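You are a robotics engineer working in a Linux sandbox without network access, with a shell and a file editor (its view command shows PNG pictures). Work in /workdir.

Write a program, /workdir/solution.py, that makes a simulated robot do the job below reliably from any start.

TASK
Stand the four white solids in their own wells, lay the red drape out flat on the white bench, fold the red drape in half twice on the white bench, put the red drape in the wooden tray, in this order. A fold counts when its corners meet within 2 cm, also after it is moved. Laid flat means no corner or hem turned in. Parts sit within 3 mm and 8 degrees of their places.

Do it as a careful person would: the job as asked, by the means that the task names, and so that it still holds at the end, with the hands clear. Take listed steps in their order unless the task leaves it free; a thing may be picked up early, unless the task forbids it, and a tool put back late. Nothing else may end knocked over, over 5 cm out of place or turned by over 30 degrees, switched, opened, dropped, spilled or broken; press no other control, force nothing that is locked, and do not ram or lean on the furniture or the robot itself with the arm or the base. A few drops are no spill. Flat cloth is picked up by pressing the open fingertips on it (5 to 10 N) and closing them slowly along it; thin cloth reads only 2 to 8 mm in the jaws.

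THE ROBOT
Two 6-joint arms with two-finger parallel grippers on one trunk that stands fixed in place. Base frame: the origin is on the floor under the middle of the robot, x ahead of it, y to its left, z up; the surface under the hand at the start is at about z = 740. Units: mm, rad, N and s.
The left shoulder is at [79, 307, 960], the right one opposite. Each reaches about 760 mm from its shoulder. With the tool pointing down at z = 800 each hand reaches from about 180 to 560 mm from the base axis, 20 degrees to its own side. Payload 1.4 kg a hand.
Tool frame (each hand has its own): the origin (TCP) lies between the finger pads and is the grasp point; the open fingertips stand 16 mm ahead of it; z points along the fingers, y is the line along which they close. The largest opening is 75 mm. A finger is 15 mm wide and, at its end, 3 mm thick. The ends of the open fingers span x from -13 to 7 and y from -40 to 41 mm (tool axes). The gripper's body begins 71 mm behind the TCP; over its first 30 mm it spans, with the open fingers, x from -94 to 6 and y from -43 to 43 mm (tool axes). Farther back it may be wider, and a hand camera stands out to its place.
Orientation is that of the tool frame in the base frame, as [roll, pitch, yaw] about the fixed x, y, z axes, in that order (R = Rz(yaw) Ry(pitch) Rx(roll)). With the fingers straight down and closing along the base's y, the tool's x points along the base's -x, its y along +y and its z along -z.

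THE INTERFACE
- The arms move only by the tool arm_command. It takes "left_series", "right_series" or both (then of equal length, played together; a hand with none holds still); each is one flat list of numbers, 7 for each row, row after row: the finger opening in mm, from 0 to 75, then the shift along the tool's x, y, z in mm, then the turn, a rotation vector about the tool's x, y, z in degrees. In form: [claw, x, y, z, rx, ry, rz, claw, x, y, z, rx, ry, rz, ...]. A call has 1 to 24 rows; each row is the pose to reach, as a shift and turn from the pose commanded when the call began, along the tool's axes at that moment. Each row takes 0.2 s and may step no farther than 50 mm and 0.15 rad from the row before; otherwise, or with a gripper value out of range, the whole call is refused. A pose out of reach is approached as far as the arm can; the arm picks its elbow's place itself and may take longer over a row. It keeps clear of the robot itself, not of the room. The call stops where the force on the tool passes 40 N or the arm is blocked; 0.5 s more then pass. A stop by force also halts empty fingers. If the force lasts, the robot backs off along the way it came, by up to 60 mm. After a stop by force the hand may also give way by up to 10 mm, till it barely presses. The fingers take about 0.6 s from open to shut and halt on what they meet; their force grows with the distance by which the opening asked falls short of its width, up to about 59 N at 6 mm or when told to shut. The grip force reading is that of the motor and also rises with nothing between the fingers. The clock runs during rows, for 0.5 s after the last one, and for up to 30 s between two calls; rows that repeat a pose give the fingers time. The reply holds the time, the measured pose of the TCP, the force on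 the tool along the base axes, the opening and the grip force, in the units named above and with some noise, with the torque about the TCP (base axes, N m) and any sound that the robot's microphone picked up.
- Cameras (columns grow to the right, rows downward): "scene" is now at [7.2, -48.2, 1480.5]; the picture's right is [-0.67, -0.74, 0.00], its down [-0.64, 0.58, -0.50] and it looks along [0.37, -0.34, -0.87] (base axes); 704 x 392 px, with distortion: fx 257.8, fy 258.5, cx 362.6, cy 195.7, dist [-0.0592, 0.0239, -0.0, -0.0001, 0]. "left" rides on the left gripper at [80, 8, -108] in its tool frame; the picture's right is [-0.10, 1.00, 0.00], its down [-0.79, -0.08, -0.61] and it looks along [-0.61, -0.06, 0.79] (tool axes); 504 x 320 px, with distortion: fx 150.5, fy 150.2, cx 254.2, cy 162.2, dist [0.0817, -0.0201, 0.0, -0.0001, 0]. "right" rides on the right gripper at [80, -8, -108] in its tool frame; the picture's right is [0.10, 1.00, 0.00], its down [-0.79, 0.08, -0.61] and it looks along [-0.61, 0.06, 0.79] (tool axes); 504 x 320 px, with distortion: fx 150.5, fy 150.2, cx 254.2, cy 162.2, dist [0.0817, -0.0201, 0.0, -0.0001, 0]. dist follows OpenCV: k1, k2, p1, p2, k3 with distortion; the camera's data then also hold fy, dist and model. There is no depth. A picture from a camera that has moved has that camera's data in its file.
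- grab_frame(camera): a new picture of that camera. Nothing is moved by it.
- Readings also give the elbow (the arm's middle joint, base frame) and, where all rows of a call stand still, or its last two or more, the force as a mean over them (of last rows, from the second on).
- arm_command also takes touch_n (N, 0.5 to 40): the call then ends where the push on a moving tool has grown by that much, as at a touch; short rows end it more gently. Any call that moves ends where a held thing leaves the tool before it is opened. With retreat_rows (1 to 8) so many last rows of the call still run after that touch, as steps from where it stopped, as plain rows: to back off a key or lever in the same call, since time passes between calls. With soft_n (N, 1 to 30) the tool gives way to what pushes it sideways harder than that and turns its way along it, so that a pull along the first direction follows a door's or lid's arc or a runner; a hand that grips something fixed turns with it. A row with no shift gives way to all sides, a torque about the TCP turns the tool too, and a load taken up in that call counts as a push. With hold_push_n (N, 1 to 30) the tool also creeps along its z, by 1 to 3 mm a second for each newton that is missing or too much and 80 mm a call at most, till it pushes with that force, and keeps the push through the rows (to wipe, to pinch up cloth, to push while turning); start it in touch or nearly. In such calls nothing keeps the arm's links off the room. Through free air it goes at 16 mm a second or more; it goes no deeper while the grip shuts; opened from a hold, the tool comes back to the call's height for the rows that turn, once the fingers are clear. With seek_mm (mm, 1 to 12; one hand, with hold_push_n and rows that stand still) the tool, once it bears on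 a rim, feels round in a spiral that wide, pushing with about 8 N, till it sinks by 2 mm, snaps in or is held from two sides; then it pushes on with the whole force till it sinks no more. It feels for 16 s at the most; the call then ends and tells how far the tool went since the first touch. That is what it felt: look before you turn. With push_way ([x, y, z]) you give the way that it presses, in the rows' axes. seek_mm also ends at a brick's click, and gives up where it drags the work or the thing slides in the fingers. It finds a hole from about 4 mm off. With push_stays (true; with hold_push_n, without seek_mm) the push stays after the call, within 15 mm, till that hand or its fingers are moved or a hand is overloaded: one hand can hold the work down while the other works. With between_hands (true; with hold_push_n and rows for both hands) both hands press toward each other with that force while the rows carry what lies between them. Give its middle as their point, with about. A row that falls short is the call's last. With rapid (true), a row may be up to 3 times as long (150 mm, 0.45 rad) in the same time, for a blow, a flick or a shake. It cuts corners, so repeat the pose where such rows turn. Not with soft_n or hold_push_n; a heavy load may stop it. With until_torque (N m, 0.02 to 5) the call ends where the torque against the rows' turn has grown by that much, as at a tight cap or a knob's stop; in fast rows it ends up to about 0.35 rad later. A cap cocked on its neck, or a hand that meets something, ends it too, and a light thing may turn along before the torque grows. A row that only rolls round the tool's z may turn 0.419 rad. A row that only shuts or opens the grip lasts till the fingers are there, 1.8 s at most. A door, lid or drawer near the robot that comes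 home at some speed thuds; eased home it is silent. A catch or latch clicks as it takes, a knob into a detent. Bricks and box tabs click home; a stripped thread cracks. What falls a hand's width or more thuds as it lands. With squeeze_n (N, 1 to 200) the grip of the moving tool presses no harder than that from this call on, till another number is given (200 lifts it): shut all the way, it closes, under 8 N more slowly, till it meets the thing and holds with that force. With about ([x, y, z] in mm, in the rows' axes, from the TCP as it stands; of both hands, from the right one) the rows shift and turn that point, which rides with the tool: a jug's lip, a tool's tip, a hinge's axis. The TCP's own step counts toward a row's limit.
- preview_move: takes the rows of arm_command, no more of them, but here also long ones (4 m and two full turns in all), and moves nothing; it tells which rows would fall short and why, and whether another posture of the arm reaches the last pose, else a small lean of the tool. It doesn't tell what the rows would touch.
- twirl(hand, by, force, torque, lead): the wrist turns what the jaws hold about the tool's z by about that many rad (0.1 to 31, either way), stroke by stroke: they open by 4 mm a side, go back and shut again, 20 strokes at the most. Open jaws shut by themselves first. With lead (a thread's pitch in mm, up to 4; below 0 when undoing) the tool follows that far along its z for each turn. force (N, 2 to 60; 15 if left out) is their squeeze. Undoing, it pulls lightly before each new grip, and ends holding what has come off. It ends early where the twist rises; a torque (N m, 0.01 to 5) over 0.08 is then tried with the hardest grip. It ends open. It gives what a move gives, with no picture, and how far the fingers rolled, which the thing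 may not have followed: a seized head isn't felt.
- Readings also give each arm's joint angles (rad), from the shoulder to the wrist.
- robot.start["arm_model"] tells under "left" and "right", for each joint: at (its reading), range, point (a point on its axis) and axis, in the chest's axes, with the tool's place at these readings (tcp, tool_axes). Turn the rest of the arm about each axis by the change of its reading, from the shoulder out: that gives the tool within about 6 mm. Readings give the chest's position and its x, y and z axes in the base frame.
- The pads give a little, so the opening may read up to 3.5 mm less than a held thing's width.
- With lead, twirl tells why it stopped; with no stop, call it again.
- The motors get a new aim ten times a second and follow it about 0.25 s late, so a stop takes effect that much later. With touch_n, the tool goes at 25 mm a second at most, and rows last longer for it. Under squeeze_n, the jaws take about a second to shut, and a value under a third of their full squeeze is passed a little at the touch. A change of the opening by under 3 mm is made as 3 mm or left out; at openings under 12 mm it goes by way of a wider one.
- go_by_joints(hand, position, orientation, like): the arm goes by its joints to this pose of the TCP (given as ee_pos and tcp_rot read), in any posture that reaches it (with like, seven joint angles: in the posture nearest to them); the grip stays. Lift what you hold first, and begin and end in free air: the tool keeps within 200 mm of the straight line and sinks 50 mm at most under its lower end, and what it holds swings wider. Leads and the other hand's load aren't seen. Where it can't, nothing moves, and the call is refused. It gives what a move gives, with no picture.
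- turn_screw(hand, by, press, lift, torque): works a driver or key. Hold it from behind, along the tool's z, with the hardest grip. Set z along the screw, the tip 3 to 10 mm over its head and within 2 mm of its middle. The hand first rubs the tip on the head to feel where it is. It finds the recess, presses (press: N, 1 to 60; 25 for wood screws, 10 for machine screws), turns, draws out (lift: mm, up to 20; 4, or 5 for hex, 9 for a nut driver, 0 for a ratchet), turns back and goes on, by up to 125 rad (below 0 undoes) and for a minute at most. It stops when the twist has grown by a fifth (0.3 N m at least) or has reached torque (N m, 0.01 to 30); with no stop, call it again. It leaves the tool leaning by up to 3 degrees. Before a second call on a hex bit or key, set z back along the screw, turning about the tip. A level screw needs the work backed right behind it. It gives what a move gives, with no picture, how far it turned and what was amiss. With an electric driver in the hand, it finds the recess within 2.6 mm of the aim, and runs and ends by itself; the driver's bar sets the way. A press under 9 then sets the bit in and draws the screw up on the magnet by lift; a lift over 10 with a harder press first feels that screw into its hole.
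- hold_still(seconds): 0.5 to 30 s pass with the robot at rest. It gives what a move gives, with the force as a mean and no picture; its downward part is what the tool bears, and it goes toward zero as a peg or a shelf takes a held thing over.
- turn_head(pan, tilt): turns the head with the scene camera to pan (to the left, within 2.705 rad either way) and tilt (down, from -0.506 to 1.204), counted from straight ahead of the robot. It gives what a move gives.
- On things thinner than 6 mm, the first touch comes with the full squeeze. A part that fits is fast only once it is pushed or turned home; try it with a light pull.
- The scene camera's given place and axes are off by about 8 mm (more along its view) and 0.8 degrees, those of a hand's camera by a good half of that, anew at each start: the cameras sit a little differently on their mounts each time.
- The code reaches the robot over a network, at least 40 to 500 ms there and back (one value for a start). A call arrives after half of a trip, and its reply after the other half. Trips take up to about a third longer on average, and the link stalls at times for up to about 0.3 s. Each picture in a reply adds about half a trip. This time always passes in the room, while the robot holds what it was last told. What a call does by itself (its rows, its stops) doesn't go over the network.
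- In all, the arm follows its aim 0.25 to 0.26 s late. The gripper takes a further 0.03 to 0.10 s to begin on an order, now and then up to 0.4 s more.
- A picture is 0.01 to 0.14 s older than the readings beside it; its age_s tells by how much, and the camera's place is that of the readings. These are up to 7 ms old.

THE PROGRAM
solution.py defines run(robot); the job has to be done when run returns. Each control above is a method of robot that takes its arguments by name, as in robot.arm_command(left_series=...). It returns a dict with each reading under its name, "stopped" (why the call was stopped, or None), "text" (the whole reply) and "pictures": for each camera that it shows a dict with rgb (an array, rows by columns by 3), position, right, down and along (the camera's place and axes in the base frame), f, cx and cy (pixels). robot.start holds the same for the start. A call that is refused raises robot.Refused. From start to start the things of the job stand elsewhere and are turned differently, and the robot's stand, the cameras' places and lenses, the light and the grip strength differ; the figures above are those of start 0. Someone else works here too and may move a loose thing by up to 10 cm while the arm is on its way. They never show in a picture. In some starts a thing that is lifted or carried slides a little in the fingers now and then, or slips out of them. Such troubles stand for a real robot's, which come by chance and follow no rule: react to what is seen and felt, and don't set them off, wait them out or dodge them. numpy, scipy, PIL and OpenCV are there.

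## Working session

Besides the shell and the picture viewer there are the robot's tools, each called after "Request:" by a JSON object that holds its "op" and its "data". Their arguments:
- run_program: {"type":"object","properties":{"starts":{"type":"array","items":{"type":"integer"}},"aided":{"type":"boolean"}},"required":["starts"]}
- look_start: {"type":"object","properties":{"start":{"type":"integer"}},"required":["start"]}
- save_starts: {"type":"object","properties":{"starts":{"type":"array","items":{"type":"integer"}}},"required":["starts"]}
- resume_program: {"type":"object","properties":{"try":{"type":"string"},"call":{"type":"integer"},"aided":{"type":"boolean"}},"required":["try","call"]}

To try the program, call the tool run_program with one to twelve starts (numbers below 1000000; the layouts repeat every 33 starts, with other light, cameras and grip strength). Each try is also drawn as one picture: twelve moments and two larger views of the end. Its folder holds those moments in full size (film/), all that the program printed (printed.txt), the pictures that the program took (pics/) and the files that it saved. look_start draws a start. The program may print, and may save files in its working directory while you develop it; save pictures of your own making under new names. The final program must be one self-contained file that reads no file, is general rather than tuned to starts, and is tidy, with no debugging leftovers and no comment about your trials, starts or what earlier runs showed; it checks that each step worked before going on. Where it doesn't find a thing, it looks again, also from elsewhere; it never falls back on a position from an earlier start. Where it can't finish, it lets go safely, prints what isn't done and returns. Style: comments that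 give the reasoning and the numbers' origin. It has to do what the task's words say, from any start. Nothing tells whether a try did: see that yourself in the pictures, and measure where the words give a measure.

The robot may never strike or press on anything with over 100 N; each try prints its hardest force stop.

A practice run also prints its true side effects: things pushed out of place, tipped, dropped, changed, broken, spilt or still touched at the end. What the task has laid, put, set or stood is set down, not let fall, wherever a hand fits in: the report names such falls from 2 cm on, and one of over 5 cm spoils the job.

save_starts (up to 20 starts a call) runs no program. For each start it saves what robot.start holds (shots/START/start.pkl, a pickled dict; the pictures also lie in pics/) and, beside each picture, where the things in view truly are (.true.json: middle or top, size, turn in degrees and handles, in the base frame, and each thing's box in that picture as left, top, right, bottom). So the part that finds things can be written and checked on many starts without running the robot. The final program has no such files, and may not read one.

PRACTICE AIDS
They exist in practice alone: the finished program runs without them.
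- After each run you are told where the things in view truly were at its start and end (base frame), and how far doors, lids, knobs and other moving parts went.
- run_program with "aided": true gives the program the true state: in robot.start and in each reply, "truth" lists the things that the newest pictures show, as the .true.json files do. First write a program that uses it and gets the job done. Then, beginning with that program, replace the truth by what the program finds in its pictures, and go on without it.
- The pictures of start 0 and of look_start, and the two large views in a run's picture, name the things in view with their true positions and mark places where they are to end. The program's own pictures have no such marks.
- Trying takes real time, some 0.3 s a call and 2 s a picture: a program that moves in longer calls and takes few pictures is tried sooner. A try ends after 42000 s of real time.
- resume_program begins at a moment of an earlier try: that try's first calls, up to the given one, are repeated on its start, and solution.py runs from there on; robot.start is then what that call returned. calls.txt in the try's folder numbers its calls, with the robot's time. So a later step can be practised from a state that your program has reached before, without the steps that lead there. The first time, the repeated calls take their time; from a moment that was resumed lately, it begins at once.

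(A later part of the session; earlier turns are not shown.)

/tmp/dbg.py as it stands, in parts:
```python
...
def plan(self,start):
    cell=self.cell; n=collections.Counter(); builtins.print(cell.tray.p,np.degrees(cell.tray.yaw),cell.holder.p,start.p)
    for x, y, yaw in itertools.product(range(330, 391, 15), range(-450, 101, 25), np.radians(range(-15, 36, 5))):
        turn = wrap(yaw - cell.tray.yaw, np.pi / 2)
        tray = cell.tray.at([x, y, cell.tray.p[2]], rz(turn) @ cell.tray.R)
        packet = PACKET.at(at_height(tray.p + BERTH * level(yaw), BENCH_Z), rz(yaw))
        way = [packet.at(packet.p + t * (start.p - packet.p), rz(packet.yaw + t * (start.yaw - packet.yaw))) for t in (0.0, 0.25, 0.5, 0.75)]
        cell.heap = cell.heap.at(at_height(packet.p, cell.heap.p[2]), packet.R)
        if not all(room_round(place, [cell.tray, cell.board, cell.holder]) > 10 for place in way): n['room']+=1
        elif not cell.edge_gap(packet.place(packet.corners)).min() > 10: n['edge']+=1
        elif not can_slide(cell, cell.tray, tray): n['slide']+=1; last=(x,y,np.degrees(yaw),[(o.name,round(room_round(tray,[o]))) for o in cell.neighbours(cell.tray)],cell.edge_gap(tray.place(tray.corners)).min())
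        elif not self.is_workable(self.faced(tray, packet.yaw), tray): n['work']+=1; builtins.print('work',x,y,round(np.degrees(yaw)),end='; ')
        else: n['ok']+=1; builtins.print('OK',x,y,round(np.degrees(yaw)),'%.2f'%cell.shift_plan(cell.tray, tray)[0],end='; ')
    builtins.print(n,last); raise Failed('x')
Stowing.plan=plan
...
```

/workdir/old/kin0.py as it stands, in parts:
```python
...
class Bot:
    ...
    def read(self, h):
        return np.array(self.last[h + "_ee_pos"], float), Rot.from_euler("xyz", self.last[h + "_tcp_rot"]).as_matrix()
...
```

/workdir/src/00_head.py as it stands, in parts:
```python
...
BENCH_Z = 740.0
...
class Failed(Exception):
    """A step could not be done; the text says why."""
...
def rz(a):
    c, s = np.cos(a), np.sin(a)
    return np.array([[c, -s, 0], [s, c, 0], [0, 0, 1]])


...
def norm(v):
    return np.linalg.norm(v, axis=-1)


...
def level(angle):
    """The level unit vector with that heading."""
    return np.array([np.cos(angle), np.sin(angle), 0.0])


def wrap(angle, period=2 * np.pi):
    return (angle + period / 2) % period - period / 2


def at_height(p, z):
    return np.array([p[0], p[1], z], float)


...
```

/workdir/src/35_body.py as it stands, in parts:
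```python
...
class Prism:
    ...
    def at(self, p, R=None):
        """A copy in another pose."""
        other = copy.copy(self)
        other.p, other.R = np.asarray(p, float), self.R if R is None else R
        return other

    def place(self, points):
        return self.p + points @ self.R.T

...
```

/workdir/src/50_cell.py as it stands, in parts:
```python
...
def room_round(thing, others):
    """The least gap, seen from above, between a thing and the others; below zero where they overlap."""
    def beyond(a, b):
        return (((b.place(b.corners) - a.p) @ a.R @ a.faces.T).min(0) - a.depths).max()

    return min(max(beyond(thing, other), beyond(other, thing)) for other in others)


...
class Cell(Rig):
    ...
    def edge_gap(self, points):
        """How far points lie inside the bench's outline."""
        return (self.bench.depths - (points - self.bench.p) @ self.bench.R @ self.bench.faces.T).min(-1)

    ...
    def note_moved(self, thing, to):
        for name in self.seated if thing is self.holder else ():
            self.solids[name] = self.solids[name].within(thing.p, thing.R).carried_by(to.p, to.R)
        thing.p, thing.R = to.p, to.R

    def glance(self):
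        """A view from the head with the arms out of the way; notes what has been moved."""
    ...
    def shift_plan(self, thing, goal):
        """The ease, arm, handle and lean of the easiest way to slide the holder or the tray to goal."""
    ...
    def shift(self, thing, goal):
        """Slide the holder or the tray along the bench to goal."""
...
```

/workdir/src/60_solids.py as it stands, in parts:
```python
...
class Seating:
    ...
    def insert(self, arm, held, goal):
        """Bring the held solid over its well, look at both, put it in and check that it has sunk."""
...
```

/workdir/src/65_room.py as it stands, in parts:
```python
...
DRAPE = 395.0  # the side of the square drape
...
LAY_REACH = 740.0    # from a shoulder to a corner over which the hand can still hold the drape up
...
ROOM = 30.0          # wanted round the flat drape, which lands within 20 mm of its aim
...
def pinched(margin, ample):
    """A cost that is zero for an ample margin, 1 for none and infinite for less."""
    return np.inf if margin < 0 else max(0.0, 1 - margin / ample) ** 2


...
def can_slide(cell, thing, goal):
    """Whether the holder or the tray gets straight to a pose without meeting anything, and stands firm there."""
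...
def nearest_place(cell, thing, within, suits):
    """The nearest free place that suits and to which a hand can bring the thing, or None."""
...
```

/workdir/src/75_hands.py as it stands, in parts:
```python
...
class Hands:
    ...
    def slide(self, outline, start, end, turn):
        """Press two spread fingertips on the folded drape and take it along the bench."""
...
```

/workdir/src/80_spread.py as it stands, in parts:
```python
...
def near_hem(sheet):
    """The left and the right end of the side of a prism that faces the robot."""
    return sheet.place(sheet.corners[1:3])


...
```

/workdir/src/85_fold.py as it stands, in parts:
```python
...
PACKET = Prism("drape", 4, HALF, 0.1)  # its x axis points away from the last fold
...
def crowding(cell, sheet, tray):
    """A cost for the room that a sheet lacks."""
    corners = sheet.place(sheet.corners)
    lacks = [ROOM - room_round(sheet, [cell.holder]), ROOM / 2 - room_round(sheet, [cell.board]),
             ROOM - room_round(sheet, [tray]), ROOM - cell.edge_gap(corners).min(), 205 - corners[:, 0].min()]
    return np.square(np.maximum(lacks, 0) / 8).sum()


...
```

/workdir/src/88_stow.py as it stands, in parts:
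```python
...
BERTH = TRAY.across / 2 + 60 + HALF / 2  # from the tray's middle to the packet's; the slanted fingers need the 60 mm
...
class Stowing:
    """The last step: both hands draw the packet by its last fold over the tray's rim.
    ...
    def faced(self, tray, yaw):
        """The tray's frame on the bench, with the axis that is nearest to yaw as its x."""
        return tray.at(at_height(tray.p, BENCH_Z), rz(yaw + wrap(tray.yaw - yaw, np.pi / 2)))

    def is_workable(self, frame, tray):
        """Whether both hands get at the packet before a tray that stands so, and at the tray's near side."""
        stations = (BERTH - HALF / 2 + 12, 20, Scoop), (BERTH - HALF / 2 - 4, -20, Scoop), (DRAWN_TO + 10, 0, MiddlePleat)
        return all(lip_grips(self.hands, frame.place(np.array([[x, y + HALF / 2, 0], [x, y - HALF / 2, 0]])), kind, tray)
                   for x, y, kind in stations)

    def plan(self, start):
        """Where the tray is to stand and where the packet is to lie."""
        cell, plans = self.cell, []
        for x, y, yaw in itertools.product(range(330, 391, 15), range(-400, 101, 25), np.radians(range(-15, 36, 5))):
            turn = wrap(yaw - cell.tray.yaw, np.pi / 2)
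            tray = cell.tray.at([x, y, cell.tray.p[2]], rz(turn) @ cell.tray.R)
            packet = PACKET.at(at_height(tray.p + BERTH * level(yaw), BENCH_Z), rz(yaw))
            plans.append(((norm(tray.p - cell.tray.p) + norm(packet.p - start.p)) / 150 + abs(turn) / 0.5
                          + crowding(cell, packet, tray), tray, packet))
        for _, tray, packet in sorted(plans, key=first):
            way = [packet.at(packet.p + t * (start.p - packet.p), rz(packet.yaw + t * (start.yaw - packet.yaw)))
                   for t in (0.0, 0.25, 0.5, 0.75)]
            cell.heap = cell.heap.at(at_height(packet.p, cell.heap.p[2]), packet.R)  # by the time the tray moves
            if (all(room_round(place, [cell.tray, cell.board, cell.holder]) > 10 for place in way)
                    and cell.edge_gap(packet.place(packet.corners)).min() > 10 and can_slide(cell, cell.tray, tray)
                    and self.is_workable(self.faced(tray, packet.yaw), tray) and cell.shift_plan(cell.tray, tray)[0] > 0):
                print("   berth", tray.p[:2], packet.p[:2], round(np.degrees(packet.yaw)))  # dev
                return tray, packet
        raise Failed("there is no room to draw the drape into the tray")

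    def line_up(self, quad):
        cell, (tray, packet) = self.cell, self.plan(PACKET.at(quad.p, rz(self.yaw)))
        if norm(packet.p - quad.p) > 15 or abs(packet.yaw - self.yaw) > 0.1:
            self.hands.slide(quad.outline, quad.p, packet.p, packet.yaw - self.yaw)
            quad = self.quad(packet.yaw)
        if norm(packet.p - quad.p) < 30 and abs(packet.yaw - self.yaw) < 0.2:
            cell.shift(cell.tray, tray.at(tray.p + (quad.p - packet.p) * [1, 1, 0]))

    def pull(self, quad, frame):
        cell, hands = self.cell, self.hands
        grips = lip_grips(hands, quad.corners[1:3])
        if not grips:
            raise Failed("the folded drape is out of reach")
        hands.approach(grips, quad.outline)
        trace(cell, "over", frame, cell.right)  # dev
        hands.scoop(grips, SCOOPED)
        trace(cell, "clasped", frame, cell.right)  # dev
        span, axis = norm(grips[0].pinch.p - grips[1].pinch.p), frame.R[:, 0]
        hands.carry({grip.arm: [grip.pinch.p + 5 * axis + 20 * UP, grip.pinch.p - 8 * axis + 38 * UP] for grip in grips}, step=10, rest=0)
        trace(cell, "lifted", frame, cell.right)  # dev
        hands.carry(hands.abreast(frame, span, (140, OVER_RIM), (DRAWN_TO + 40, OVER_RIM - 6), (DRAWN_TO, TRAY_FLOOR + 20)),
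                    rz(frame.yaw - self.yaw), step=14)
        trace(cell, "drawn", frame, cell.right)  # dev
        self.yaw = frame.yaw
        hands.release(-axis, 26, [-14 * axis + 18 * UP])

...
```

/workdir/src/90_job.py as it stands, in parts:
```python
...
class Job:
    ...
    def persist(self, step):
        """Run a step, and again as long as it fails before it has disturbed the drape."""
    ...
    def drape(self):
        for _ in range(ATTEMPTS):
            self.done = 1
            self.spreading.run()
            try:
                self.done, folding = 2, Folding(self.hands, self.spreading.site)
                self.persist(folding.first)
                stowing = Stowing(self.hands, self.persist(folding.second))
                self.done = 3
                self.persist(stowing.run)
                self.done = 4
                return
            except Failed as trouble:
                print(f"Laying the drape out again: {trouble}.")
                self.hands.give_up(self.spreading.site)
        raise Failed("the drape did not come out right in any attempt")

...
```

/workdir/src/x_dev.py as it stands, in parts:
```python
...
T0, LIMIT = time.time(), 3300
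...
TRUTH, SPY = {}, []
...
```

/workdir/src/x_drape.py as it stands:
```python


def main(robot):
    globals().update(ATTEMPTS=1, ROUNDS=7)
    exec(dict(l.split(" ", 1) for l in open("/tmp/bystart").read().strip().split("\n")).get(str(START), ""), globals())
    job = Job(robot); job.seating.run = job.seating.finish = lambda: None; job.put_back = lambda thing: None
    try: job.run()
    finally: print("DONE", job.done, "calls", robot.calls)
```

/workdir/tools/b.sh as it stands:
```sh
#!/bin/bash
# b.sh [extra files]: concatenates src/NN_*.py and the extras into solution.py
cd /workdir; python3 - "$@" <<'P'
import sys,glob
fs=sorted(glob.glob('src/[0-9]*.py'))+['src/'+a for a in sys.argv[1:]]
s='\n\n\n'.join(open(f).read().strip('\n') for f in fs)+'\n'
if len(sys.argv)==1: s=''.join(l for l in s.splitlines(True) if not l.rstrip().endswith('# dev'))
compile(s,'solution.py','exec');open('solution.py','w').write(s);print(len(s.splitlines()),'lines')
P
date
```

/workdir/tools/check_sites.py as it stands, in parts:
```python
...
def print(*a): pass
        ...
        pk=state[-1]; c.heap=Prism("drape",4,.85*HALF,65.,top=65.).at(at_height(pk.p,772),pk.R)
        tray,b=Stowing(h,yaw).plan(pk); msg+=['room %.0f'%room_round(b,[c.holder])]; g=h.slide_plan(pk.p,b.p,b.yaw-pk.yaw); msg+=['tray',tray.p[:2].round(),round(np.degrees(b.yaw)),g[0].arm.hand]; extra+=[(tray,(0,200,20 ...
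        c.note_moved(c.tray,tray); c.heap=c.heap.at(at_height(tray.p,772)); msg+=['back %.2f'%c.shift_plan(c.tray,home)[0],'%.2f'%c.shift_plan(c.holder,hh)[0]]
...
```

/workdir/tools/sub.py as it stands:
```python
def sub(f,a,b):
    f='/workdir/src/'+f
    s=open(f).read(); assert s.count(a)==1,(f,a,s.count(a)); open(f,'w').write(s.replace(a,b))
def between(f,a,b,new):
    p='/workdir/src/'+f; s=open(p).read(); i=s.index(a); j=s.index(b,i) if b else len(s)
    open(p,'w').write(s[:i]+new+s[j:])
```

```bash
cd /workdir && sed -i 's/range(330, 391, 15), range(-450, 101, 25), np.radians(range(-15, 36, 5))/range(310, 391, 15), range(-425, -49, 25), np.radians(range(-45, 36, 5))/; s/builtins.print(n,last)/builtins.print(n)/; s/builtins.print(.work.,x,y,round(np.degrees(yaw)),end=.; .)/pass/' /tmp/dbg.py && (python3 /tmp/dbg.py 4 24 | cut -c1-1200 & python3 /tmp/dbg.py 30 7 | cut -c1-1200; wait); sed -n 1,130p src/60_solids.py
```

```text
[  49. -487.  756.] -133.0 [ 723. -124.  754.] [ 342.61 -184.66  740.  ]
OK 310 -275 -10 0.89; Counter({'room': 1013, 'work': 339, 'edge': 244, 'slide': 35, 'ok': 1})
4 x 15s
[  45. -464.  756.] -133.0 [ 734. -125.  754.] [ 342.61 -184.66  740.  ]
OK 310 -325 0 0.85; OK 310 -300 -5 0.86; OK 310 -275 -10 0.82; OK 310 -275 -5 0.83; OK 310 -250 -10 0.78; OK 310 -225 -15 0.74; OK 325 -250 -10 0.77; Counter({'room': 952, 'work': 375, 'edge': 242, 'slide': 56, 'ok': 7})
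24 x 21s
[  26. -510.  756.] -137.0 [ 707. -160.  754.] [ 332.07 -161.57  740.  ]
Counter({'room': 1223, 'edge': 322, 'work': 74, 'slide': 13})
30 x 5s
[  50. -489.  756.] -147.0 [711. -18. 754.] [ 342.27 -123.13  740.  ]
OK 310 -325 0 0.75; OK 310 -325 5 0.75; OK 310 -300 -5 0.74; OK 310 -300 0 0.74; OK 310 -300 5 0.74; OK 310 -275 -10 0.73; OK 310 -275 -5 0.73; OK 310 -275 0 0.73; OK 310 -275 5 0.73; OK 310 -250 -10 0.72; OK 310 -250 -5 0.73; OK 310 -250 0 0.73; OK 310 -225 -15 0.86; OK 310 -225 -10 0.71; OK 310 -225 -5 0.71; OK 310 -200 -15 0.79; OK 310 -200 -10 0.48; OK 310 -200 -5 0.61; OK 310 -175 -15 0.80; OK 310 -175 -10 0.47; OK 325 -350 10 0.76; OK 325 -325 5 0.75; OK 325 -325 10 0.75; OK 325 -325 15 0.75; OK 325 -300 0 0.74; OK 325 -300 5 0.74; OK 325 -300 10 0.74; OK 325 -275 -5 0.73; OK 325 -275 0 0.73; OK 325 -275 5 0.73; OK 325 -250 -10 0.73; OK 325 -250 -5 0.73; OK 325 -250 0 0.73; OK 325 -225 -15 0.86; OK 325 -225 -10 0.71; OK 325 -225 -5 0.71; OK 325 -200 -15 0.79; OK 325 -200 -10 0.57; OK 325 -200 -5 0.71; OK 325 -175 -20 0.79; OK 325 -175 -15 0.79; OK 325 -175 -10 0.48; OK 325 -150 -20 0.80; OK 325 -150 -15 0.80; OK 325 -125 -20 0.81; OK 340 -350 15 0.77; OK 340 -350 20 0.77; OK 340 -325 10 0.75; OK 340 -300 5 0.74; OK 340 -300 10 0.74; OK 340 -275 0 0.73; OK 340 -275 5 0.74; OK 340 -250 -5 0.73; OK 340 -250 0 0.73; OK 340 -225 -10 0.72; OK 340 -225 -5 0.72; OK 340 -200 -10 0.69;
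7 x 137s
# --------------------------------------------------------- seating the solids

SOLIDS = [CUBE, HEXAGON, CYLINDER, BALL]  # the round ones last: they leave the fingers most choice
PAD = np.array([-2.0, 0.0, 5.0])  # the point between the pads that is put on a solid's axis
WELL_DEPTH = 16.0
BALL_SINKS = 24.0 - np.sqrt(24.0 ** 2 - 17.0 ** 2)  # it rests on its well's rim
DIP = np.radians(12)  # a tilt that lets a corner of the foot some 5 mm into the well


def grip_pose(solid, lean):
    """The tool's pose with the pads on a ball's middle or on the upper half of a prism."""
    R = solid.R @ tool_turn(0, lean)
    rise = 0.0 if solid.name == BALL.name else 0.22 * solid.height
    return solid.place(rise * UP) - R @ PAD, R


def seated_pose(shape, holder):
    sinks = BALL_SINKS if shape.name == BALL.name else WELL_DEPTH
    return shape.at(holder.place(WELLS[shape.name][0] + (shape.height / 2 - sinks) * UP), holder.R)


def holds(arm, solid):
    return arm.claw == 0 and -5 < arm.width - solid.across < 1.5


class Seating:
    """The first step: each solid into its well."""

    def __init__(self, cell):
        self.cell = cell
        self.faint = set()  # the names of the solids that a hand's camera has missed although they were there
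        self.relayed = set()

    def run(self):
        cell = self.cell
        self.locate(SOLIDS, [cell.board.p], 190)
        # Beyond 660 mm a well takes a lean so flat that the hand's camera meets the bench.
        beyond = norm((cell.holder.p - cell.nearest_arm(cell.holder.p).shoulder)[:2]) + 54 - 660
        if beyond > 0:
            self.fetch_holder(np.clip(beyond + 15, 25, 70))
        self.finish()

    def finish(self):
        """Go on till every solid is seen to sit in its well."""
        cell = self.cell
        for _ in range(20):
            if len(cell.seated) == len(SOLIDS):
                self.check()
                if len(cell.seated) == len(SOLIDS):
                    return
            self.next_move()
        raise Failed("the solids would not all go into their wells")

    def others(self, *solids):
        """What may hide a part of these solids."""
        names = [solid.name for solid in solids]
        return [other for other in (self.cell.holder, *self.cell.solids.values()) if other.name not in names]

    def locate(self, shapes, places, radius):
        """Look for solids round one place after the other, then at the likeliest one from new sides."""
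        cell, views, found = self.cell, [[] for _ in places], [[(0.0, None)] for _ in places]

        def weakest(i):
            return min(map(first, found[i]))

        for visit in range(len(places) + 2):
            i = visit if visit < len(places) else max(range(len(places)), key=weakest)
            views[i] += cell.inspect(cell.nearest_arm(places[i]), at_height(places[i], BENCH_Z + 35), 260, 5)
            floors = [0.0, HOLDER.height] if len(shapes) == 1 and cell.holder.gap(places[i]) < radius else [0.0]
            if views[i]:
                found[i] = find_solids(shapes, views[i], places[i], radius, floors, self.others(*shapes))
                print("locate", places[i][:2], *["%.2f %s" % (s, (miss(b) or "")[9:]) for s, b in found[i]])  # dev
            # The more views agree, the less likely is a fit by chance.
            if weakest(i) > (0.45 if visit == i else 0.3):
                break
        best = max(range(len(places)), key=weakest)
        if weakest(best) < 0.2:
            raise Failed("a solid is nowhere to be seen")
        cell.solids.update({solid.name: solid for _, solid in found[best]})

    def search(self, solid, last_seen):
        """Find a solid again: where the bench looks changed from the head, or on the way that it went."""
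        cell, way = self.cell, np.array([solid.p, last_seen + 1]) * [1, 1, 0]
        cell.seated.discard(solid.name)
        view = cell.glance()
        ratio = np.log((view.grey + 0.05) / (cell.first_glance.grey + 0.05))
        changed = (abs(ratio - np.median(ratio)) > 0.08) & view.white & view.open & cell.first_glance.open
        change = cv2.GaussianBlur(from_above(view, changed, BENCH_Z + 15), (0, 0), 20 / MAP_STEP)
        change[cell.edge_gap(MAP) < 10] = 0
        for known in [other.p for other in self.others(solid, HOLDER)] + cell.vacated:
            change[norm((MAP - known)[..., :2]) < 55] = 0
        change /= 1 + (segment_distance(MAP, *way) / 200) ** 2
        places = []
        while change.max() > 0.08 and len(places) < 3:
            places.append(MAP[np.unravel_index(change.argmax(), change.shape)])
            print("search", solid.name, places[-1], "%.2f" % change.max())  # dev
            change[norm(MAP - places[-1]) < 120] = 0
        for place in np.linspace(*way, 5):
            places += [place] * all(norm(place - p) > 100 for p in places)
        places.sort(key=lambda place: segment_distance(place, *way) > 110)
        self.locate([solid], [at_height(p, BENCH_Z + 20) for p in places], 120)
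        if norm(cell.solids[solid.name].p - solid.p) < 10:
            self.faint.add(solid.name)

    def easiest(self, arm, solid, lean, spare):
        """Which of a solid's twins is the easiest to hold with that lean and spare opening."""
        cell, balls = self.cell, hand_balls(solid.across + spare)
        obstacles = cell.obstacles(but=solid)
        # Judged 3 mm higher: it does no harm if the fingertips touch down beside the solid.
        return max(((cell.ease(arm, *grip_pose(twin.raised(3), lean), balls, obstacles), twin)
                    for twin in solid.twins()), key=first)

    def plan(self, solid, goal):
        """The ease, arm, lean and twins of the easiest way to bring solid to goal in one grip."""
        plans = [(-np.inf,)]
        for arm in self.cell.arms:
            for lean in [0.0] if solid.name == BALL.name else LEANS:
                put, end = self.easiest(arm, goal, lean, 12)
                if put > max(plans, key=first)[0]:
                    take, start = self.easiest(arm, solid, lean, 22)
                    plans.append((min(take, put), arm, lean, start, end))
        return max(plans, key=first)

    def relay(self, solid, goal):
        """A plan that stands the solid on a free spot from where one grip gets it to goal."""
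        cell, plans = self.cell, [(-np.inf,)]
        spots = (MAP[::14, ::14] + (BENCH_Z + 5) * UP).reshape(-1, 3)
        room = np.min([thing.gap(spots) for thing in cell.obstacles()] + [cell.edge_gap(spots)], 0)
        spots = spots[(room > 60) & (spots[:, 0] > 240)]
        shoulders = [cell.nearest_arm(p).shoulder for p in (solid.p, goal.p)]
```

```bash
cd /workdir && sed -n 130,314p src/60_solids.py; cat tools/cells.py
```

```text
        shoulders = [cell.nearest_arm(p).shoulder for p in (solid.p, goal.p)]
        strain = np.max([abs(norm(spots - shoulder) - 450) for shoulder in shoulders], 0)
        for spot in spots[np.argsort(strain)[:12]]:
            facing = heading(spot - shoulders[1]) + cell.chance.uniform(-0.4, 0.4)
            stand = solid.at(at_height(spot, BENCH_Z + solid.height / 2), rz(facing))
            ease, *way = self.plan(solid, stand)
            plans.append((min(ease, self.plan(stand, goal)[0]), *way))
            if plans[-1][0] > 3 * EASY:
                break
        return max(plans, key=first)

    def next_move(self):
        cell = self.cell
        waiting = [solid for solid in cell.solids.values() if solid.name not in cell.seated]
        for solid in waiting:
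            goal = seated_pose(solid, cell.holder)
            ways = [(*self.plan(solid, goal), self.insert)]
            # A ball that is put down may roll away.
            if ways[0][0] < EASY or ways[0][0] < 2 * EASY and solid.name not in (BALL.name, *self.relayed):
                ways.append((*self.relay(solid, goal), self.set_down))
                self.relayed.add(solid.name)
            ease, *way = max(ways, key=first)
            print(solid.name, way[-1].__name__, ["%.2f" % w[0] for w in ways], way[1:] and (way[0].hand, round(np.degrees(way[1]))), "call", SPY[0].calls)  # dev
            if ease > EASY:
                return self.transfer(*way)
        self.fetch_holder(40)

    def fetch_holder(self, distance):
        """Pull the holder toward the nearer arm, by the way that leaves it the most room."""
        cell = self.cell
        toward = heading(cell.nearest_arm(cell.holder.p).shoulder - cell.holder.p)
        goals = [cell.holder.at(cell.holder.p + distance / np.cos(aside) * level(toward + aside))
                 for aside in (0, -0.3, 0.3, -0.6, 0.6)]
        loose = [thing for thing in cell.obstacles(but=HOLDER) if thing.name not in cell.seated]
        cell.shift(cell.holder, max(goals, key=lambda goal: min(15, room_round(goal, loose))))

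    def transfer(self, arm, lean, start, end, finish):
        """Move one solid; after a mishap, put it back or find out where it has got to."""
        cell, held = self.cell, None
        cell.park([other for other in cell.arms if other is not arm])
        try:
            start, held = self.take(arm, start, lean)
            try:
                cell.move(arm, *grip_pose(start.raised(LIFT), lean), step=15, rest=0)
                finish(arm, held, end)
                cell.vacated.append(start.p)
            except Failed as trouble:
                if not holds(arm, held):
                    raise
                print(f"Putting the {start.name} back: {trouble}.")
                self.set_down(arm, held, start)
                cell.glance()
        except Failed as trouble:
            print(f"Looking for the {start.name} again: {trouble}.")
            last_seen = arm.pose[0] if held else start.p
            cell.let_go([arm], OPEN)
            self.search(start, last_seen)

    def take(self, arm, solid, lean):
        """Look at a solid again on the way down and grip it; gives its pose, and that in the hand."""
        cell, others, views = self.cell, self.others(solid), []
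        cell.travel(arm, *grip_pose(solid.raised(LIFT), lean), claw=solid.across + 22, rest=3)
        for height in (35, 10):
            views.append(cell.look(arm))
            fit = fit_solid(solid, views, others, (5, 5, 1.5, 0, 0, 0.04))
            print("   look", solid.name, "%.2f" % solid_score(fit, views, others, unseen=0.6)[0], miss(fit))  # dev
            if solid_score(fit, views, others, unseen=0.6)[0] > 0.3:
                solid = fit
            elif solid.name not in self.faint:
                raise Failed("it is not where it was seen")
            cell.move(arm, *grip_pose(solid.raised(height), lean), step=12, rest=3)
            if height == 10 and arm.pose[0][2] > arm.goal[0][2] + 8:
                raise Failed("a finger has landed on it")
            cell.settle([arm])
        cell.move(arm, *grip_pose(solid, lean), step=4, rest=1)
        cell.stay([arm], 4, claw=0.0)
        if not holds(arm, solid):
            raise Failed(f"the fingers read {arm.width:.0f} mm on it")
        held = solid.within(*arm.pose)
        # The pads have centred it and squared it up.
        return solid, held.at(held.p * [1, 0, 1], tool_turn(0, lean).T)

    def in_hand(self, arm, held):
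        """A view from the hand, and the held solid's pose in the hand as that shows it.

        A solid slides downward, if at all. One view hardly tells a turn between
        the pads from a shift, so a turn is believed only if it fits clearly better.
        """
        if not holds(arm, held):
            raise Failed("it has slipped out")
        view = self.cell.look(arm)
        expected = held.carried_by(*view.tool)
        slides = -np.arange(0, 25.0)[:, None] * UP
        scores = solid_score(expected, [view], shifts=slides, blur=1.2) + 0.004 * slides[:, 2]
        slid = fit_solid(expected.at(expected.p + slides[scores.argmax()]), [view], (), (0.7, 0.7, 2, 0, 0, 0))
        fits = [(max(solid_score(slid, [view])[0] + 0.15, 0.62), slid)]
        for angle in np.radians([-30, -15, 0, 15, 30]):
            turned = held.at(held.p - PAD).carried_by(PAD, ry(angle)).carried_by(*view.tool)
            turned = fit_solid(turned, [view], (), (2, 0.3, 2, 0, 0.1, 0), (7, 5, 4, 3, 2, 2), view.tool[1])
            fits.append((solid_score(turned, [view])[0], turned))
        fit = max(fits, key=first)[1]
        print("   held", np.array([f[0] for f in fits]) * 10, fit.p - expected.p, miss(fit)); show(view, [fit, expected], "held")  # dev
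        return view, fit.within(*view.tool)

    def set_down(self, arm, held, goal):
        cell = self.cell
        cell.travel(arm, *held.carrier(goal.raised(LIFT)), CLEAR_Z + 10, rest=3)
        _, held = self.in_hand(arm, held)
        cell.move(arm, *held.carrier(goal.raised(12)), step=15)
        cell.move(arm, *held.carrier(goal), step=3, push=-2 * UP)
        cell.solids[held.name] = goal.at(at_height(held.carried_by(*arm.pose).p, goal.p[2]))
        cell.let_go([arm], held.across + 14)

    def insert(self, arm, held, goal):
        """Bring the held solid over its well, look at both, put it in and check that it has sunk."""
        cell, seat, height = self.cell, goal.within(self.cell.holder.p, self.cell.holder.R), LIFT
        for _ in range(10):
            if cell.ease(arm, *held.carrier(goal.raised(15)), hand_balls(held.across), self.others(held)) < 0:
                raise Failed("its well is out of reach now")
            pose = held.carrier(goal.raised(height))
            cell.play({arm: arm.swing(*pose, CLEAR_Z + 10) if height == LIFT else arm.line(*pose, 15)}, rest=3)
            view, held = self.in_hand(arm, held)
            if not cell.refind(cell.holder, view, [held.carried_by(*view.tool)]) and height == LIFT:
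                cell.glance()
                cell.travel(arm, *pose, CLEAR_Z + 10, rest=0)
            old, goal = goal, seat.carried_by(cell.holder.p, cell.holder.R)
            if norm(goal.p - old.p) > 15:
                height = LIFT
            elif height == LIFT:
                height = WELL_DEPTH + 25
            else:
                self.lower_into_well(arm, held, goal)
                off = held.carried_by(*arm.pose).p - goal.p
                print("   down", off, arm.force)  # dev
                if off[2] < 7 and norm(off[:2]) < 9:
                    cell.solids[held.name] = goal
                    cell.seated.add(held.name)
                    return cell.let_go([arm], held.across + 14)
                height = LIFT
        raise Failed("it does not go into its well")

    def lower_into_well(self, arm, held, goal):
        """Dip a corner of the foot into the well, slide it to the well's corner and stand it up.

        The well's walls then guide the soft wrist, which can't be aimed to the 1 mm they leave.
        """
        cell = self.cell
        obstacles, balls = cell.obstacles(but=held), hand_balls(held.across)

        def tipped(way, beyond, height, tilt):
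            """The tool's pose with the foot's corner at way so far beyond and above the well's."""
            R = turn_matrix(tilt * np.cross(UP, unit(goal.R @ way))) @ goal.R
            foot = way - held.height / 2 * UP
            corner = goal.place(foot + beyond * unit(way)) + (WELL_DEPTH + height) * UP
            return held.carrier(goal.at(corner - R @ foot, R))

        if held.name == BALL.name:
            cell.move(arm, *held.carrier(goal.raised(12)), step=6)
            cell.settle([arm])
        else:
            way = max(held.corners[:held.sides] * [1, 1, 0],
                      key=lambda way: cell.ease(arm, *tipped(way, 0, -5, DIP), balls, obstacles)
                      + cell.chance.uniform(0, 0.1))
            cell.move(arm, *tipped(way, -9, 9, DIP), step=12)
            cell.settle([arm])
            for *stage, side_push in ((-8, -5, DIP, 0), (5, -9, DIP, 1), (3, -WELL_DEPTH, 0, 1)):
                cell.play({arm: arm.line(*tipped(way, *stage), step=8, rows=5)}, rest=0,
                          push=side_push * unit(goal.R @ way) - 1.5 * UP)
        cell.play({arm: arm.line(*held.carrier(goal), rows=4)}, push=-2 * UP)

    def check(self):
        """Look at the filled holder; a solid that doesn't sit in its well is taken up again."""
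        cell = self.cell
        views = cell.inspect(cell.nearest_arm(cell.holder.p), cell.holder.p + 30 * UP, 230, 4)
        holder = fit_solid(cell.holder, views, self.others(HOLDER), (5, 5, 2, 0, 0, 0.05), edges=wood_edges)
        for solid in self.others(HOLDER):
            seat, others = seated_pose(solid, holder), self.others(solid)
            tilt = 0.0 if solid.name == BALL.name else 0.1
            fit = fit_solid(seat, views, others, (3, 3, 3, tilt, tilt, 0))
            print("check", solid.name, "%.2f" % solid_score(fit, views, others, unseen=0.6)[0], fit.p - seat.p, miss(fit))  # dev
            if (solid_score(fit, views, others, unseen=0.6)[0] < 0.2 or norm(fit.p - seat.p) > 6
                    or fit.R[2, 2] < np.cos(np.radians(6))):
                print(f"The {solid.name} does not sit in its well.")
                cell.seated.discard(solid.name)
                cell.solids[solid.name] = fit
"""cell_of(layout): a Cell with the true furnishing and the solids seated; draw(cells): plan pictures"""
exec(open('/workdir/tools/lib.py').read())
KNOWN=pickle.load(open('/workdir/tools/known.pkl','rb'))
KNOWN[4]['parts board']=dict(centre=[559,122,747],yaw=45)
for s,y in ((8,240),(13,140),(14,140),(15,140),(28,240)): KNOWN[s]['white bench']=dict(top=[496,y,740],yaw=90)
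class R0: pass
class _S: calls=0
SPY=[_S]
def cell_of(s):
    r=R0(); r.start=pickle.load(open(f'/workdir/shots/{s}/start.pkl','rb')); c=Cell(r); T=KNOWN[s]
    f=lambda sh,n: sh.at(at_height(T[n]['centre'],sh.p[2]),rz(np.radians(T[n]['yaw'])))
    c.holder,c.tray,c.board=f(HOLDER,'wooden holder'),f(TRAY,'wooden tray'),f(BOARD,'parts board')
    b=T['white bench']; c.bench=BENCH.at(b['top'],rz(np.radians(b['yaw']-90)))
    for sh in SOLIDS: c.solids[sh.name]=seated_pose(sh,c.holder); c.seated.add(sh.name)
    return c
def plan_picture(c,extra=(),lines=(),k=0.3):
    im=np.full((int(1150*k),int(1700*k),3),255,np.uint8)
    px=lambda P: np.int32(np.c_[(850-np.reshape(P,(-1,3))[:,1])*k,(1000-np.reshape(P,(-1,3))[:,0])*k])
    box=lambda t,col,w=1: cv2.polylines(im,[px(t.place(t.corners[:t.sides]))],True,col,w,cv2.LINE_AA)
    cv2.fillPoly(im,[px([[-80,-410,0],[150,-410,0],[150,410,0],[-80,410,0]])],(220,220,220))
    for t,col in ((c.bench,(0,0,0)),(c.holder,(0,140,220)),(c.tray,(0,140,220)),(c.board,(220,100,0))): box(t,col)
    for t,col in extra: box(t,col)
    for P in lines: cv2.polylines(im,[px(P)],False,(200,0,200),1,cv2.LINE_AA)
    return im
```

```bash
cd /workdir && python3 - <<'E'
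import sys; sys.path.insert(0,'tools')
from sub import *
between('88_stow.py','    def plan(self, start):','    def pull(self','''    def plan(self, start):
        """Where the tray and the holder are to stand, and where the packet is to lie."""
        cell, plans = self.cell, []
        for x, y, yaw in itertools.product(range(315, 391, 15), range(-400, 101, 25), np.radians(range(-20, 31, 5))):
            turn = wrap(yaw - cell.tray.yaw, np.pi / 2)
            tray = cell.tray.at([x, y, cell.tray.p[2]], rz(turn) @ cell.tray.R)
            packet = PACKET.at(at_height(tray.p + BERTH * level(yaw), BENCH_Z), rz(yaw))
            reach = norm((near_hem(packet) - [arm.shoulder for arm in cell.arms])[:, :2]).max()
            cost = ((norm(tray.p - cell.tray.p) + norm(packet.p - start.p)) / 150 + abs(turn) / 0.5
                    + crowding(cell, packet, tray) + 3 * pinched(x - 310, 25) + 3 * pinched(LAY_REACH - reach, 70))
            plans += [(cost, tray, packet)] * bool(cost < np.inf)
        for _, tray, packet in sorted(plans, key=first):
            way = [packet.at(packet.p + t * (start.p - packet.p), rz(packet.yaw + t * (start.yaw - packet.yaw)))
                   for t in (0.0, 0.25, 0.5, 0.75)]
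            cell.heap = cell.heap.at(at_height(packet.p, cell.heap.p[2]), packet.R)  # by the time the tray moves
            if (all(room_round(thing, way) > 10 for thing in (cell.tray, cell.board))
                    and cell.edge_gap(packet.place(packet.corners)).min() > 10 and can_slide(cell, cell.tray, tray)
                    and self.is_workable(self.faced(tray, packet.yaw), tray) and cell.shift_plan(cell.tray, tray)[0] > 0):
                holder = nearest_place(cell, cell.holder, 120,
                                       lambda goal: room_round(goal, way) > ROOM / (1 + 2 * (goal is cell.holder)))
                if holder:
                    print("   berth", tray.p[:2], packet.p[:2], round(np.degrees(packet.yaw)), (holder.p - cell.holder.p)[:2])  # dev
                    return tray, holder, packet
        raise Failed("there is no room to draw the drape into the tray")

    def line_up(self, quad):
        cell, (tray, holder, packet) = self.cell, self.plan(PACKET.at(quad.p, rz(self.yaw)))
        cell.shift(cell.holder, holder)
        if norm(packet.p - quad.p) > 15 or abs(packet.yaw - self.yaw) > 0.1:
            self.hands.slide(quad.outline, quad.p, packet.p, packet.yaw - self.yaw)
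            quad = self.quad(packet.yaw)
        if norm(packet.p - quad.p) < 30 and abs(packet.yaw - self.yaw) < 0.2:
            cell.shift(cell.tray, tray.at(tray.p + (quad.p - packet.p) * [1, 1, 0]))

''')
s=open('tools/check_sites.py').read()
s=s.replace("tray,b=Stowing(h,yaw).plan(pk); msg+=[","tray,hol,b=Stowing(h,yaw).plan(pk); msg+=['holder',(hol.p-c.holder.p)[:2].round(),'%.2f'%c.shift_plan(c.holder,hol)[0]]; c.note_moved(c.holder,hol); msg+=[")
open('tools/check_sites.py','w').write(s)
E
grep -n "def between" -A8 tools/sub.py; grep -n "def pull" -B3 src/88_stow.py; tools/b.sh x_dev.py x_drape.py && (python3 tools/check_sites.py 4 24 30 0 5 & python3 tools/check_sites.py 7 12 16 20 1; wait)
```

```text
4:def between(f,a,b,new):
5-    p='/workdir/src/'+f; s=open(p).read(); i=s.index(a); j=s.index(b,i) if b else len(s)
6-    open(p,'w').write(s[:i]+new+s[j:])
72-        if norm(packet.p - quad.p) < 30 and abs(packet.yaw - self.yaw) < 0.2:
73-            cell.shift(cell.tray, tray.at(tray.p + (quad.p - packet.p) * [1, 1, 0]))
74-
75:    def pull(self, quad, frame):
3130 lines
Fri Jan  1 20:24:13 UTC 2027
7 holder [0. 0.] -0.19 room 27 tray [ 345. -375.] 20 right back 0.80 -0.25 5s
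4 holder [ 0. 24.] 0.05 room 31 tray [ 315. -200.] -20 right back 0.80 0.10 7s
12 holder [0. 0.] 0.13 room 36 tray [ 360. -375.] 25 right back 0.87 0.13 5s
24 holder [0. 0.] -0.03 room 36 tray [ 315. -200.] -20 right back 0.82 -0.08 4s
16 holder [0. 0.] 0.83 room 79 tray [ 330. -150.] -20 right back 0.34 0.58 6s
30 holder [32. 56.] 0.26 room 34 tray [ 315. -200.] -20 right back 0.77 -0.25 6s
0 holder [0. 0.] 0.58 room 39 tray [ 330. -175.] -20 right back 0.81 -0.23 4s
20 holder [0. 0.] 0.84 room 26 tray [ 345. -350.] 15 right back 0.76 0.77 6s
5 holder [0. 0.] 0.99 room 320 tray [ 360. -150.] 10 right back 0.97 0.99 5s
1 holder [0. 0.] 0.97 room 309 tray [345.  25.] -5 right back 0.98 0.97 6s
```

```bash
cd /workdir && python3 - <<'E'
import sys; sys.path.insert(0,'tools')
from sub import *
sub('90_job.py','''                self.persist(folding.first)
''','''                sides("flat")  # dev
                self.persist(folding.first)
                sides("fold1")  # dev
''')
sub('90_job.py','''                self.done = 3
''','''                self.done = 3
                sides("fold2")  # dev
''')
sub('90_job.py','''                self.done = 4
''','''                self.done = 4
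                self.cell.glance(); sides("end")  # dev
''')
open('src/x_dev.py','a').write('''def sides(tag):
    if "red drape" not in TRUTH: return
    d = TRUTH["red drape"]; o = np.array(d["own_corners"], float); s = norm(o - np.roll(o, -1, 0))
    v = s.round() if tag == "flat" else np.sort(s)[:2].round() if tag == "fold1" else round(cdist(o, o).max())
    print("RESULT", tag, v, "z", o[:, 2] - 740, "top", d["top_z"] - 740, "open", d["lies_open"], "call", SPY[0].calls, "real %.0f" % (time.time() - T0))
''')
E
cat > tools/r.sh <<'E'
#!/bin/bash
# r.sh N... : outcome lines of runs
cd /workdir; for n in "$@"; do for d in runs/${n}_*; do echo "== $d lays $(grep -c '   stretch' $d/log.txt) strokes $(grep -c '   stroked' $d/log.txt) looks $(grep -c '^DRAPE spread' $d/log.txt)"; grep -E "^RESULT|^real|Error|again|anew|Giving|Letting|^  !|^DONE|does not|Putting" $d/log.txt | sed 's/RESULT //; s/\. / /g; s/\.\]/]/g; s/  */ /g; s/; the commanded.*//' | cut -c1-140; done; done; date
E
chmod +x tools/r.sh; cat > /tmp/bystart <<'E'
1 CORNER=2
2 pass
3 CORNER=2
6 pass
20 CORNER=2
0 pass
E
tools/b.sh x_dev.py x_drape.py
```

```text
3139 lines
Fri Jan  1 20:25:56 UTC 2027
```

Request:
{"op": "run_program", "data": {"starts": [1,2,3,6,20,0], "aided": true}}

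```text
start 1: the program ran to its end; ended at 484 s after 219 calls; force stops 0; side effects: none; picture: runs/131_start1/film.png
truly, at the start (base frame, mm): wooden holder middle [511.0, 524.0, 752.0], turned 50.0 degrees; white cube middle [234.0, 455.0, 770.0], turned -93.0 degrees; white cylinder middle [388.0, 456.0, 764.0], turned -86.0 degrees; white six-sided prism middle [321.0, 588.0, 776.0], turned -102.0 degrees; white ball middle [238.0, 539.0, 774.0], turned -93.0 degrees; red drape middle [443.0, 166.0, 758.0], its own corners [[483.0, 195.0, 740.0], [377.0, 268.0, 745.0], [440.0, 133.0, 741.0], [558.0, 116.0, 741.0]], 23% lying open; drape tray top [326.0, -211.0, 745.0], turned -95.0 degrees; parts board middle [276.0, 494.0, 747.0], turned -93.0 degrees; wooden tray middle [326.0, -211.0, 754.0], turned -95.0 degrees
truly, at the end (base frame, mm): wooden holder middle [511.0, 524.0, 752.0], turned 50.0 degrees; white cube middle [234.0, 455.0, 770.0], turned -93.0 degrees; white cylinder middle [388.0, 456.0, 764.0], turned -86.0 degrees; white six-sided prism middle [321.0, 588.0, 776.0], turned -102.0 degrees; white ball middle [238.0, 539.0, 774.0], turned -93.0 degrees; red drape middle [525.0, 177.0, 747.0], its own corners [[458.0, 318.0, 741.0], [489.0, 384.0, 753.0], [425.0, 57.0, 751.0], [477.0, -52.0, 742.0]], 46% lying open; white bench top [496.0, 190.0, 740.0], turned 90.0 degrees; drape tray top [330.0, -225.0, 745.0], turned -95.0 degrees; parts board middle [276.0, 494.0, 747.0], turned -93.0 degrees

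start 2: the program ran to its end; ended at 605 s after 284 calls; force stops 0; side effects: drape tray was pushed out of place; picture: runs/131_start2/film.png
truly, at the start (base frame, mm): wooden holder middle [477.0, 643.0, 752.0], turned 172.0 degrees; white cube middle [232.0, 491.0, 770.0], turned -103.0 degrees; white cylinder middle [347.0, 537.0, 780.0], turned -168.0 degrees; white six-sided prism middle [307.0, 627.0, 776.0], turned 104.0 degrees; white ball middle [220.0, 584.0, 774.0], turned -98.0 degrees; red drape middle [452.0, 211.0, 764.0], its own corners [[482.0, 237.0, 741.0], [381.0, 309.0, 741.0], [442.0, 174.0, 742.0], [541.0, 133.0, 741.0]], 22% lying open; white bench top [496.0, 240.0, 740.0], turned 90.0 degrees; drape tray top [363.0, -4.0, 745.0], turned -81.0 degrees; wooden tray middle [363.0, -4.0, 754.0], turned -81.0 degrees; parts board middle [254.0, 537.0, 747.0], turned -98.0 degrees
truly, at the end (base frame, mm): wooden holder middle [477.0, 643.0, 752.0], turned 172.0 degrees; white cube middle [232.0, 491.0, 770.0], turned -103.0 degrees; white cylinder middle [442.0, 543.0, 775.0], turned 179.0 degrees; white six-sided prism middle [307.0, 627.0, 776.0], turned 104.0 degrees; white ball middle [220.0, 584.0, 774.0], turned -98.0 degrees; red drape middle [323.0, 93.0, 743.0], its own corners [[424.0, 3.0, 743.0], [422.0, 2.0, 745.0], [407.0, 2.0, 741.0], [420.0, 6.0, 742.0]], 25% lying open; white bench top [496.0, 240.0, 740.0], turned 90.0 degrees; drape tray top [348.0, -189.0, 745.0], turned -81.0 degrees; parts board middle [254.0, 537.0, 747.0], turned -98.0 degrees

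start 3: the program ran to its end; ended at 428 s after 189 calls; force stops 0; side effects: none; picture: runs/131_start3/film.png
truly, at the start (base frame, mm): wooden holder middle [518.0, 488.0, 752.0], turned 123.0 degrees; white cube middle [228.0, 381.0, 770.0], turned -77.0 degrees; white cylinder middle [336.0, 376.0, 783.0], turned 109.0 degrees; white six-sided prism middle [278.0, 503.0, 779.0], turned -68.0 degrees; white ball middle [209.0, 463.0, 774.0], turned -77.0 degrees; red drape middle [380.0, 122.0, 759.0], its own corners [[412.0, 154.0, 741.0], [303.0, 226.0, 741.0], [370.0, 54.0, 741.0], [491.0, 42.0, 741.0]], 25% lying open; white bench top [496.0, 140.0, 740.0], turned 90.0 degrees; drape tray top [343.0, -281.0, 745.0], turned -92.0 degrees; parts board middle [257.0, 431.0, 747.0], turned -77.0 degrees; wooden tray middle [343.0, -281.0, 754.0], turned -92.0 degrees
truly, at the end (base frame, mm): wooden holder middle [518.0, 488.0, 752.0], turned 123.0 degrees; white cube middle [228.0, 381.0, 770.0], turned -77.0 degrees; white cylinder middle [336.0, 385.0, 783.0], turned 116.0 degrees; white six-sided prism middle [278.0, 503.0, 779.0], turned -68.0 degrees; white ball middle [209.0, 463.0, 774.0], turned -77.0 degrees; red drape middle [456.0, 154.0, 743.0], its own corners [[276.0, 315.0, 747.0], [275.0, -32.0, 747.0], [559.0, -37.0, 743.0], [528.0, 244.0, 741.0]], 74% lying open; white bench top [496.0, 140.0, 740.0], turned 90.0 degrees; drape tray top [343.0, -281.0, 745.0], turned -92.0 degrees; parts board middle [257.0, 431.0, 747.0], turned -77.0 degrees

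start 6: the program ran to its end; ended at 537 s after 225 calls; force stops 0; side effects: drape tray was pushed out of place; picture: runs/131_start6/film.png
truly, at the start (base frame, mm): wooden holder middle [494.0, 431.0, 752.0], turned -25.0 degrees; white cube middle [221.0, 424.0, 770.0], turned -101.0 degrees; white cylinder middle [289.0, 375.0, 783.0], turned 150.0 degrees; white six-sided prism middle [345.0, 509.0, 779.0], turned 170.0 degrees; white ball middle [238.0, 506.0, 774.0], turned -101.0 degrees; red drape middle [393.0, 151.0, 759.0], its own corners [[430.0, 183.0, 740.0], [327.0, 264.0, 741.0], [404.0, 106.0, 741.0], [517.0, 75.0, 741.0]], 22% lying open; white bench top [496.0, 140.0, 740.0], turned 90.0 degrees; drape tray top [375.0, -179.0, 745.0], turned -82.0 degrees; parts board middle [269.0, 457.0, 747.0], turned -101.0 degrees; wooden tray middle [375.0, -179.0, 754.0], turned -82.0 degrees
truly, at the end (base frame, mm): wooden holder middle [494.0, 431.0, 752.0], turned -25.0 degrees; white cube middle [221.0, 424.0, 770.0], turned -102.0 degrees; white cylinder middle [245.0, 339.0, 764.0], turned 169.0 degrees; white six-sided prism middle [345.0, 509.0, 779.0], turned 170.0 degrees; white ball middle [238.0, 506.0, 774.0], turned -101.0 degrees; red drape middle [538.0, 69.0, 744.0], its own corners [[554.0, 274.0, 741.0], [517.0, -113.0, 746.0], [413.0, -135.0, 741.0], [404.0, 253.0, 749.0]], 58% lying open; white bench top [496.0, 140.0, 740.0], turned 90.0 degrees; drape tray top [378.0, -316.0, 745.0], turned -82.0 degrees; parts board middle [269.0, 457.0, 747.0], turned -101.0 degrees

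start 20: the program ran to its end; ended at 471 s after 221 calls; force stops 0; side effects: drape tray was pushed out of place; picture: runs/131_start20/film.png
truly, at the start (base frame, mm): wooden holder middle [631.0, -84.0, 752.0], turned 132.0 degrees; white cube middle [442.0, 113.0, 770.0], turned -123.0 degrees; white cylinder middle [521.0, 65.0, 783.0], turned -149.0 degrees; white six-sided prism middle [581.0, 191.0, 775.0], turned 76.0 degrees; white ball middle [487.0, 184.0, 774.0], turned -123.0 degrees; red drape middle [388.0, -148.0, 759.0], its own corners [[426.0, -140.0, 741.0], [390.0, -20.0, 741.0], [356.0, -201.0, 741.0], [439.0, -264.0, 741.0]], 23% lying open; white bench top [450.0, -252.0, 740.0], turned 45.0 degrees; wooden tray middle [120.0, -465.0, 754.0], turned -136.0 degrees; parts board middle [498.0, 127.0, 747.0], turned -123.0 degrees
truly, at the end (base frame, mm): wooden holder middle [703.0, 0.0, 752.0], turned 132.0 degrees; white cube middle [442.0, 114.0, 770.0], turned -123.0 degrees; white cylinder middle [569.0, 111.0, 783.0], turned -160.0 degrees; white six-sided prism middle [582.0, 192.0, 775.0], turned 77.0 degrees; white ball middle [488.0, 184.0, 774.0], turned -123.0 degrees; red drape middle [509.0, -258.0, 743.0], its own corners [[457.0, -66.0, 746.0], [381.0, -65.0, 746.0], [371.0, -444.0, 741.0], [496.0, -456.0, 742.0]], 57% lying open; white bench top [450.0, -252.0, 740.0], turned 45.0 degrees; drape tray top [250.0, -702.0, 745.0], turned -134.0 degrees; wooden tray middle [250.0, -702.0, 754.0], turned -134.0 degrees

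start 0: the program ran to its end; ended at 602 s after 230 calls; force stops 0; side effects: drape tray was pushed out of place; picture: runs/131_start0/film.png
truly, at the start (base frame, mm): wooden holder middle [661.0, -84.0, 752.0], turned -14.0 degrees; white cube middle [446.0, 107.0, 770.0], turned -65.0 degrees; white cylinder middle [517.0, 72.0, 783.0], turned -159.0 degrees; white six-sided prism middle [587.0, 165.0, 779.0], turned -21.0 degrees; white ball middle [507.0, 202.0, 774.0], turned -136.0 degrees; red drape middle [317.0, -185.0, 758.0], its own corners [[366.0, -192.0, 741.0], [332.0, -60.0, 741.0], [288.0, -206.0, 748.0], [332.0, -317.0, 741.0]], 23% lying open; white bench top [450.0, -252.0, 740.0], turned 45.0 degrees; parts board middle [504.0, 144.0, 747.0], turned -136.0 degrees; wooden tray middle [86.0, -474.0, 754.0], turned -145.0 degrees
truly, at the end (base frame, mm): wooden holder middle [689.0, -6.0, 752.0], turned -15.0 degrees; white cube middle [446.0, 107.0, 770.0], turned -65.0 degrees; white cylinder middle [517.0, 72.0, 783.0], turned -158.0 degrees; white six-sided prism middle [587.0, 165.0, 779.0], turned -21.0 degrees; white ball middle [507.0, 202.0, 774.0], turned -136.0 degrees; red drape middle [347.0, -300.0, 745.0], its own corners [[219.0, -486.0, 741.0], [212.0, -96.0, 741.0], [578.0, -204.0, 741.0], [325.0, -487.0, 741.0]], 67% lying open; white bench top [450.0, -252.0, 740.0], turned 45.0 degrees; wooden tray middle [-12.0, -431.0, 754.0], turned -136.0 degrees
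```

```bash
cd /workdir && tools/r.sh 131
```

```text
== runs/131_start0 lays 5 strokes 1 looks 7
 ! left hand out of reach, approached as far as the arm can: row 2 (row 2: the arm would meet the other arm; short by 19.0 mm and 0.035 rad)
Taking the drape anew: left hand out of reach, approached as far as the arm can: row 2 (row 2: the arm would meet the other arm; short by 19
Giving this up: the drape would not lie flat.
DONE 1 calls 230
real 2234
== runs/131_start1 lays 5 strokes 2 looks 7
Giving this up: the drape would not lie flat.
DONE 1 calls 219
real 1845
== runs/131_start2 lays 7 strokes 1 looks 7
flat [384 391 389 390] z [1 3 1 8] top 10.0 open 0.98 call 204 real 1699
fold1 [2 5] z [1 4 2 1] top 13.0 open 0.5 call 236 real 2009
Laying the drape out again: the hands cannot carry the drape that way.
Giving this up: the drape did not come out right in any attempt.
DONE 2 calls 284
real 2541
== runs/131_start20 lays 3 strokes 4 looks 7
Giving this up: the drape would not lie flat.
DONE 1 calls 221
real 1324
== runs/131_start3 lays 4 strokes 2 looks 7
Taking the drape anew: a finger has landed on something.
Giving this up: the drape would not lie flat.
DONE 1 calls 189
real 1288
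== runs/131_start6 lays 5 strokes 2 looks 7
Giving this up: the drape would not lie flat.
DONE 1 calls 225
real 1839
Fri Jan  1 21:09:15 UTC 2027
```

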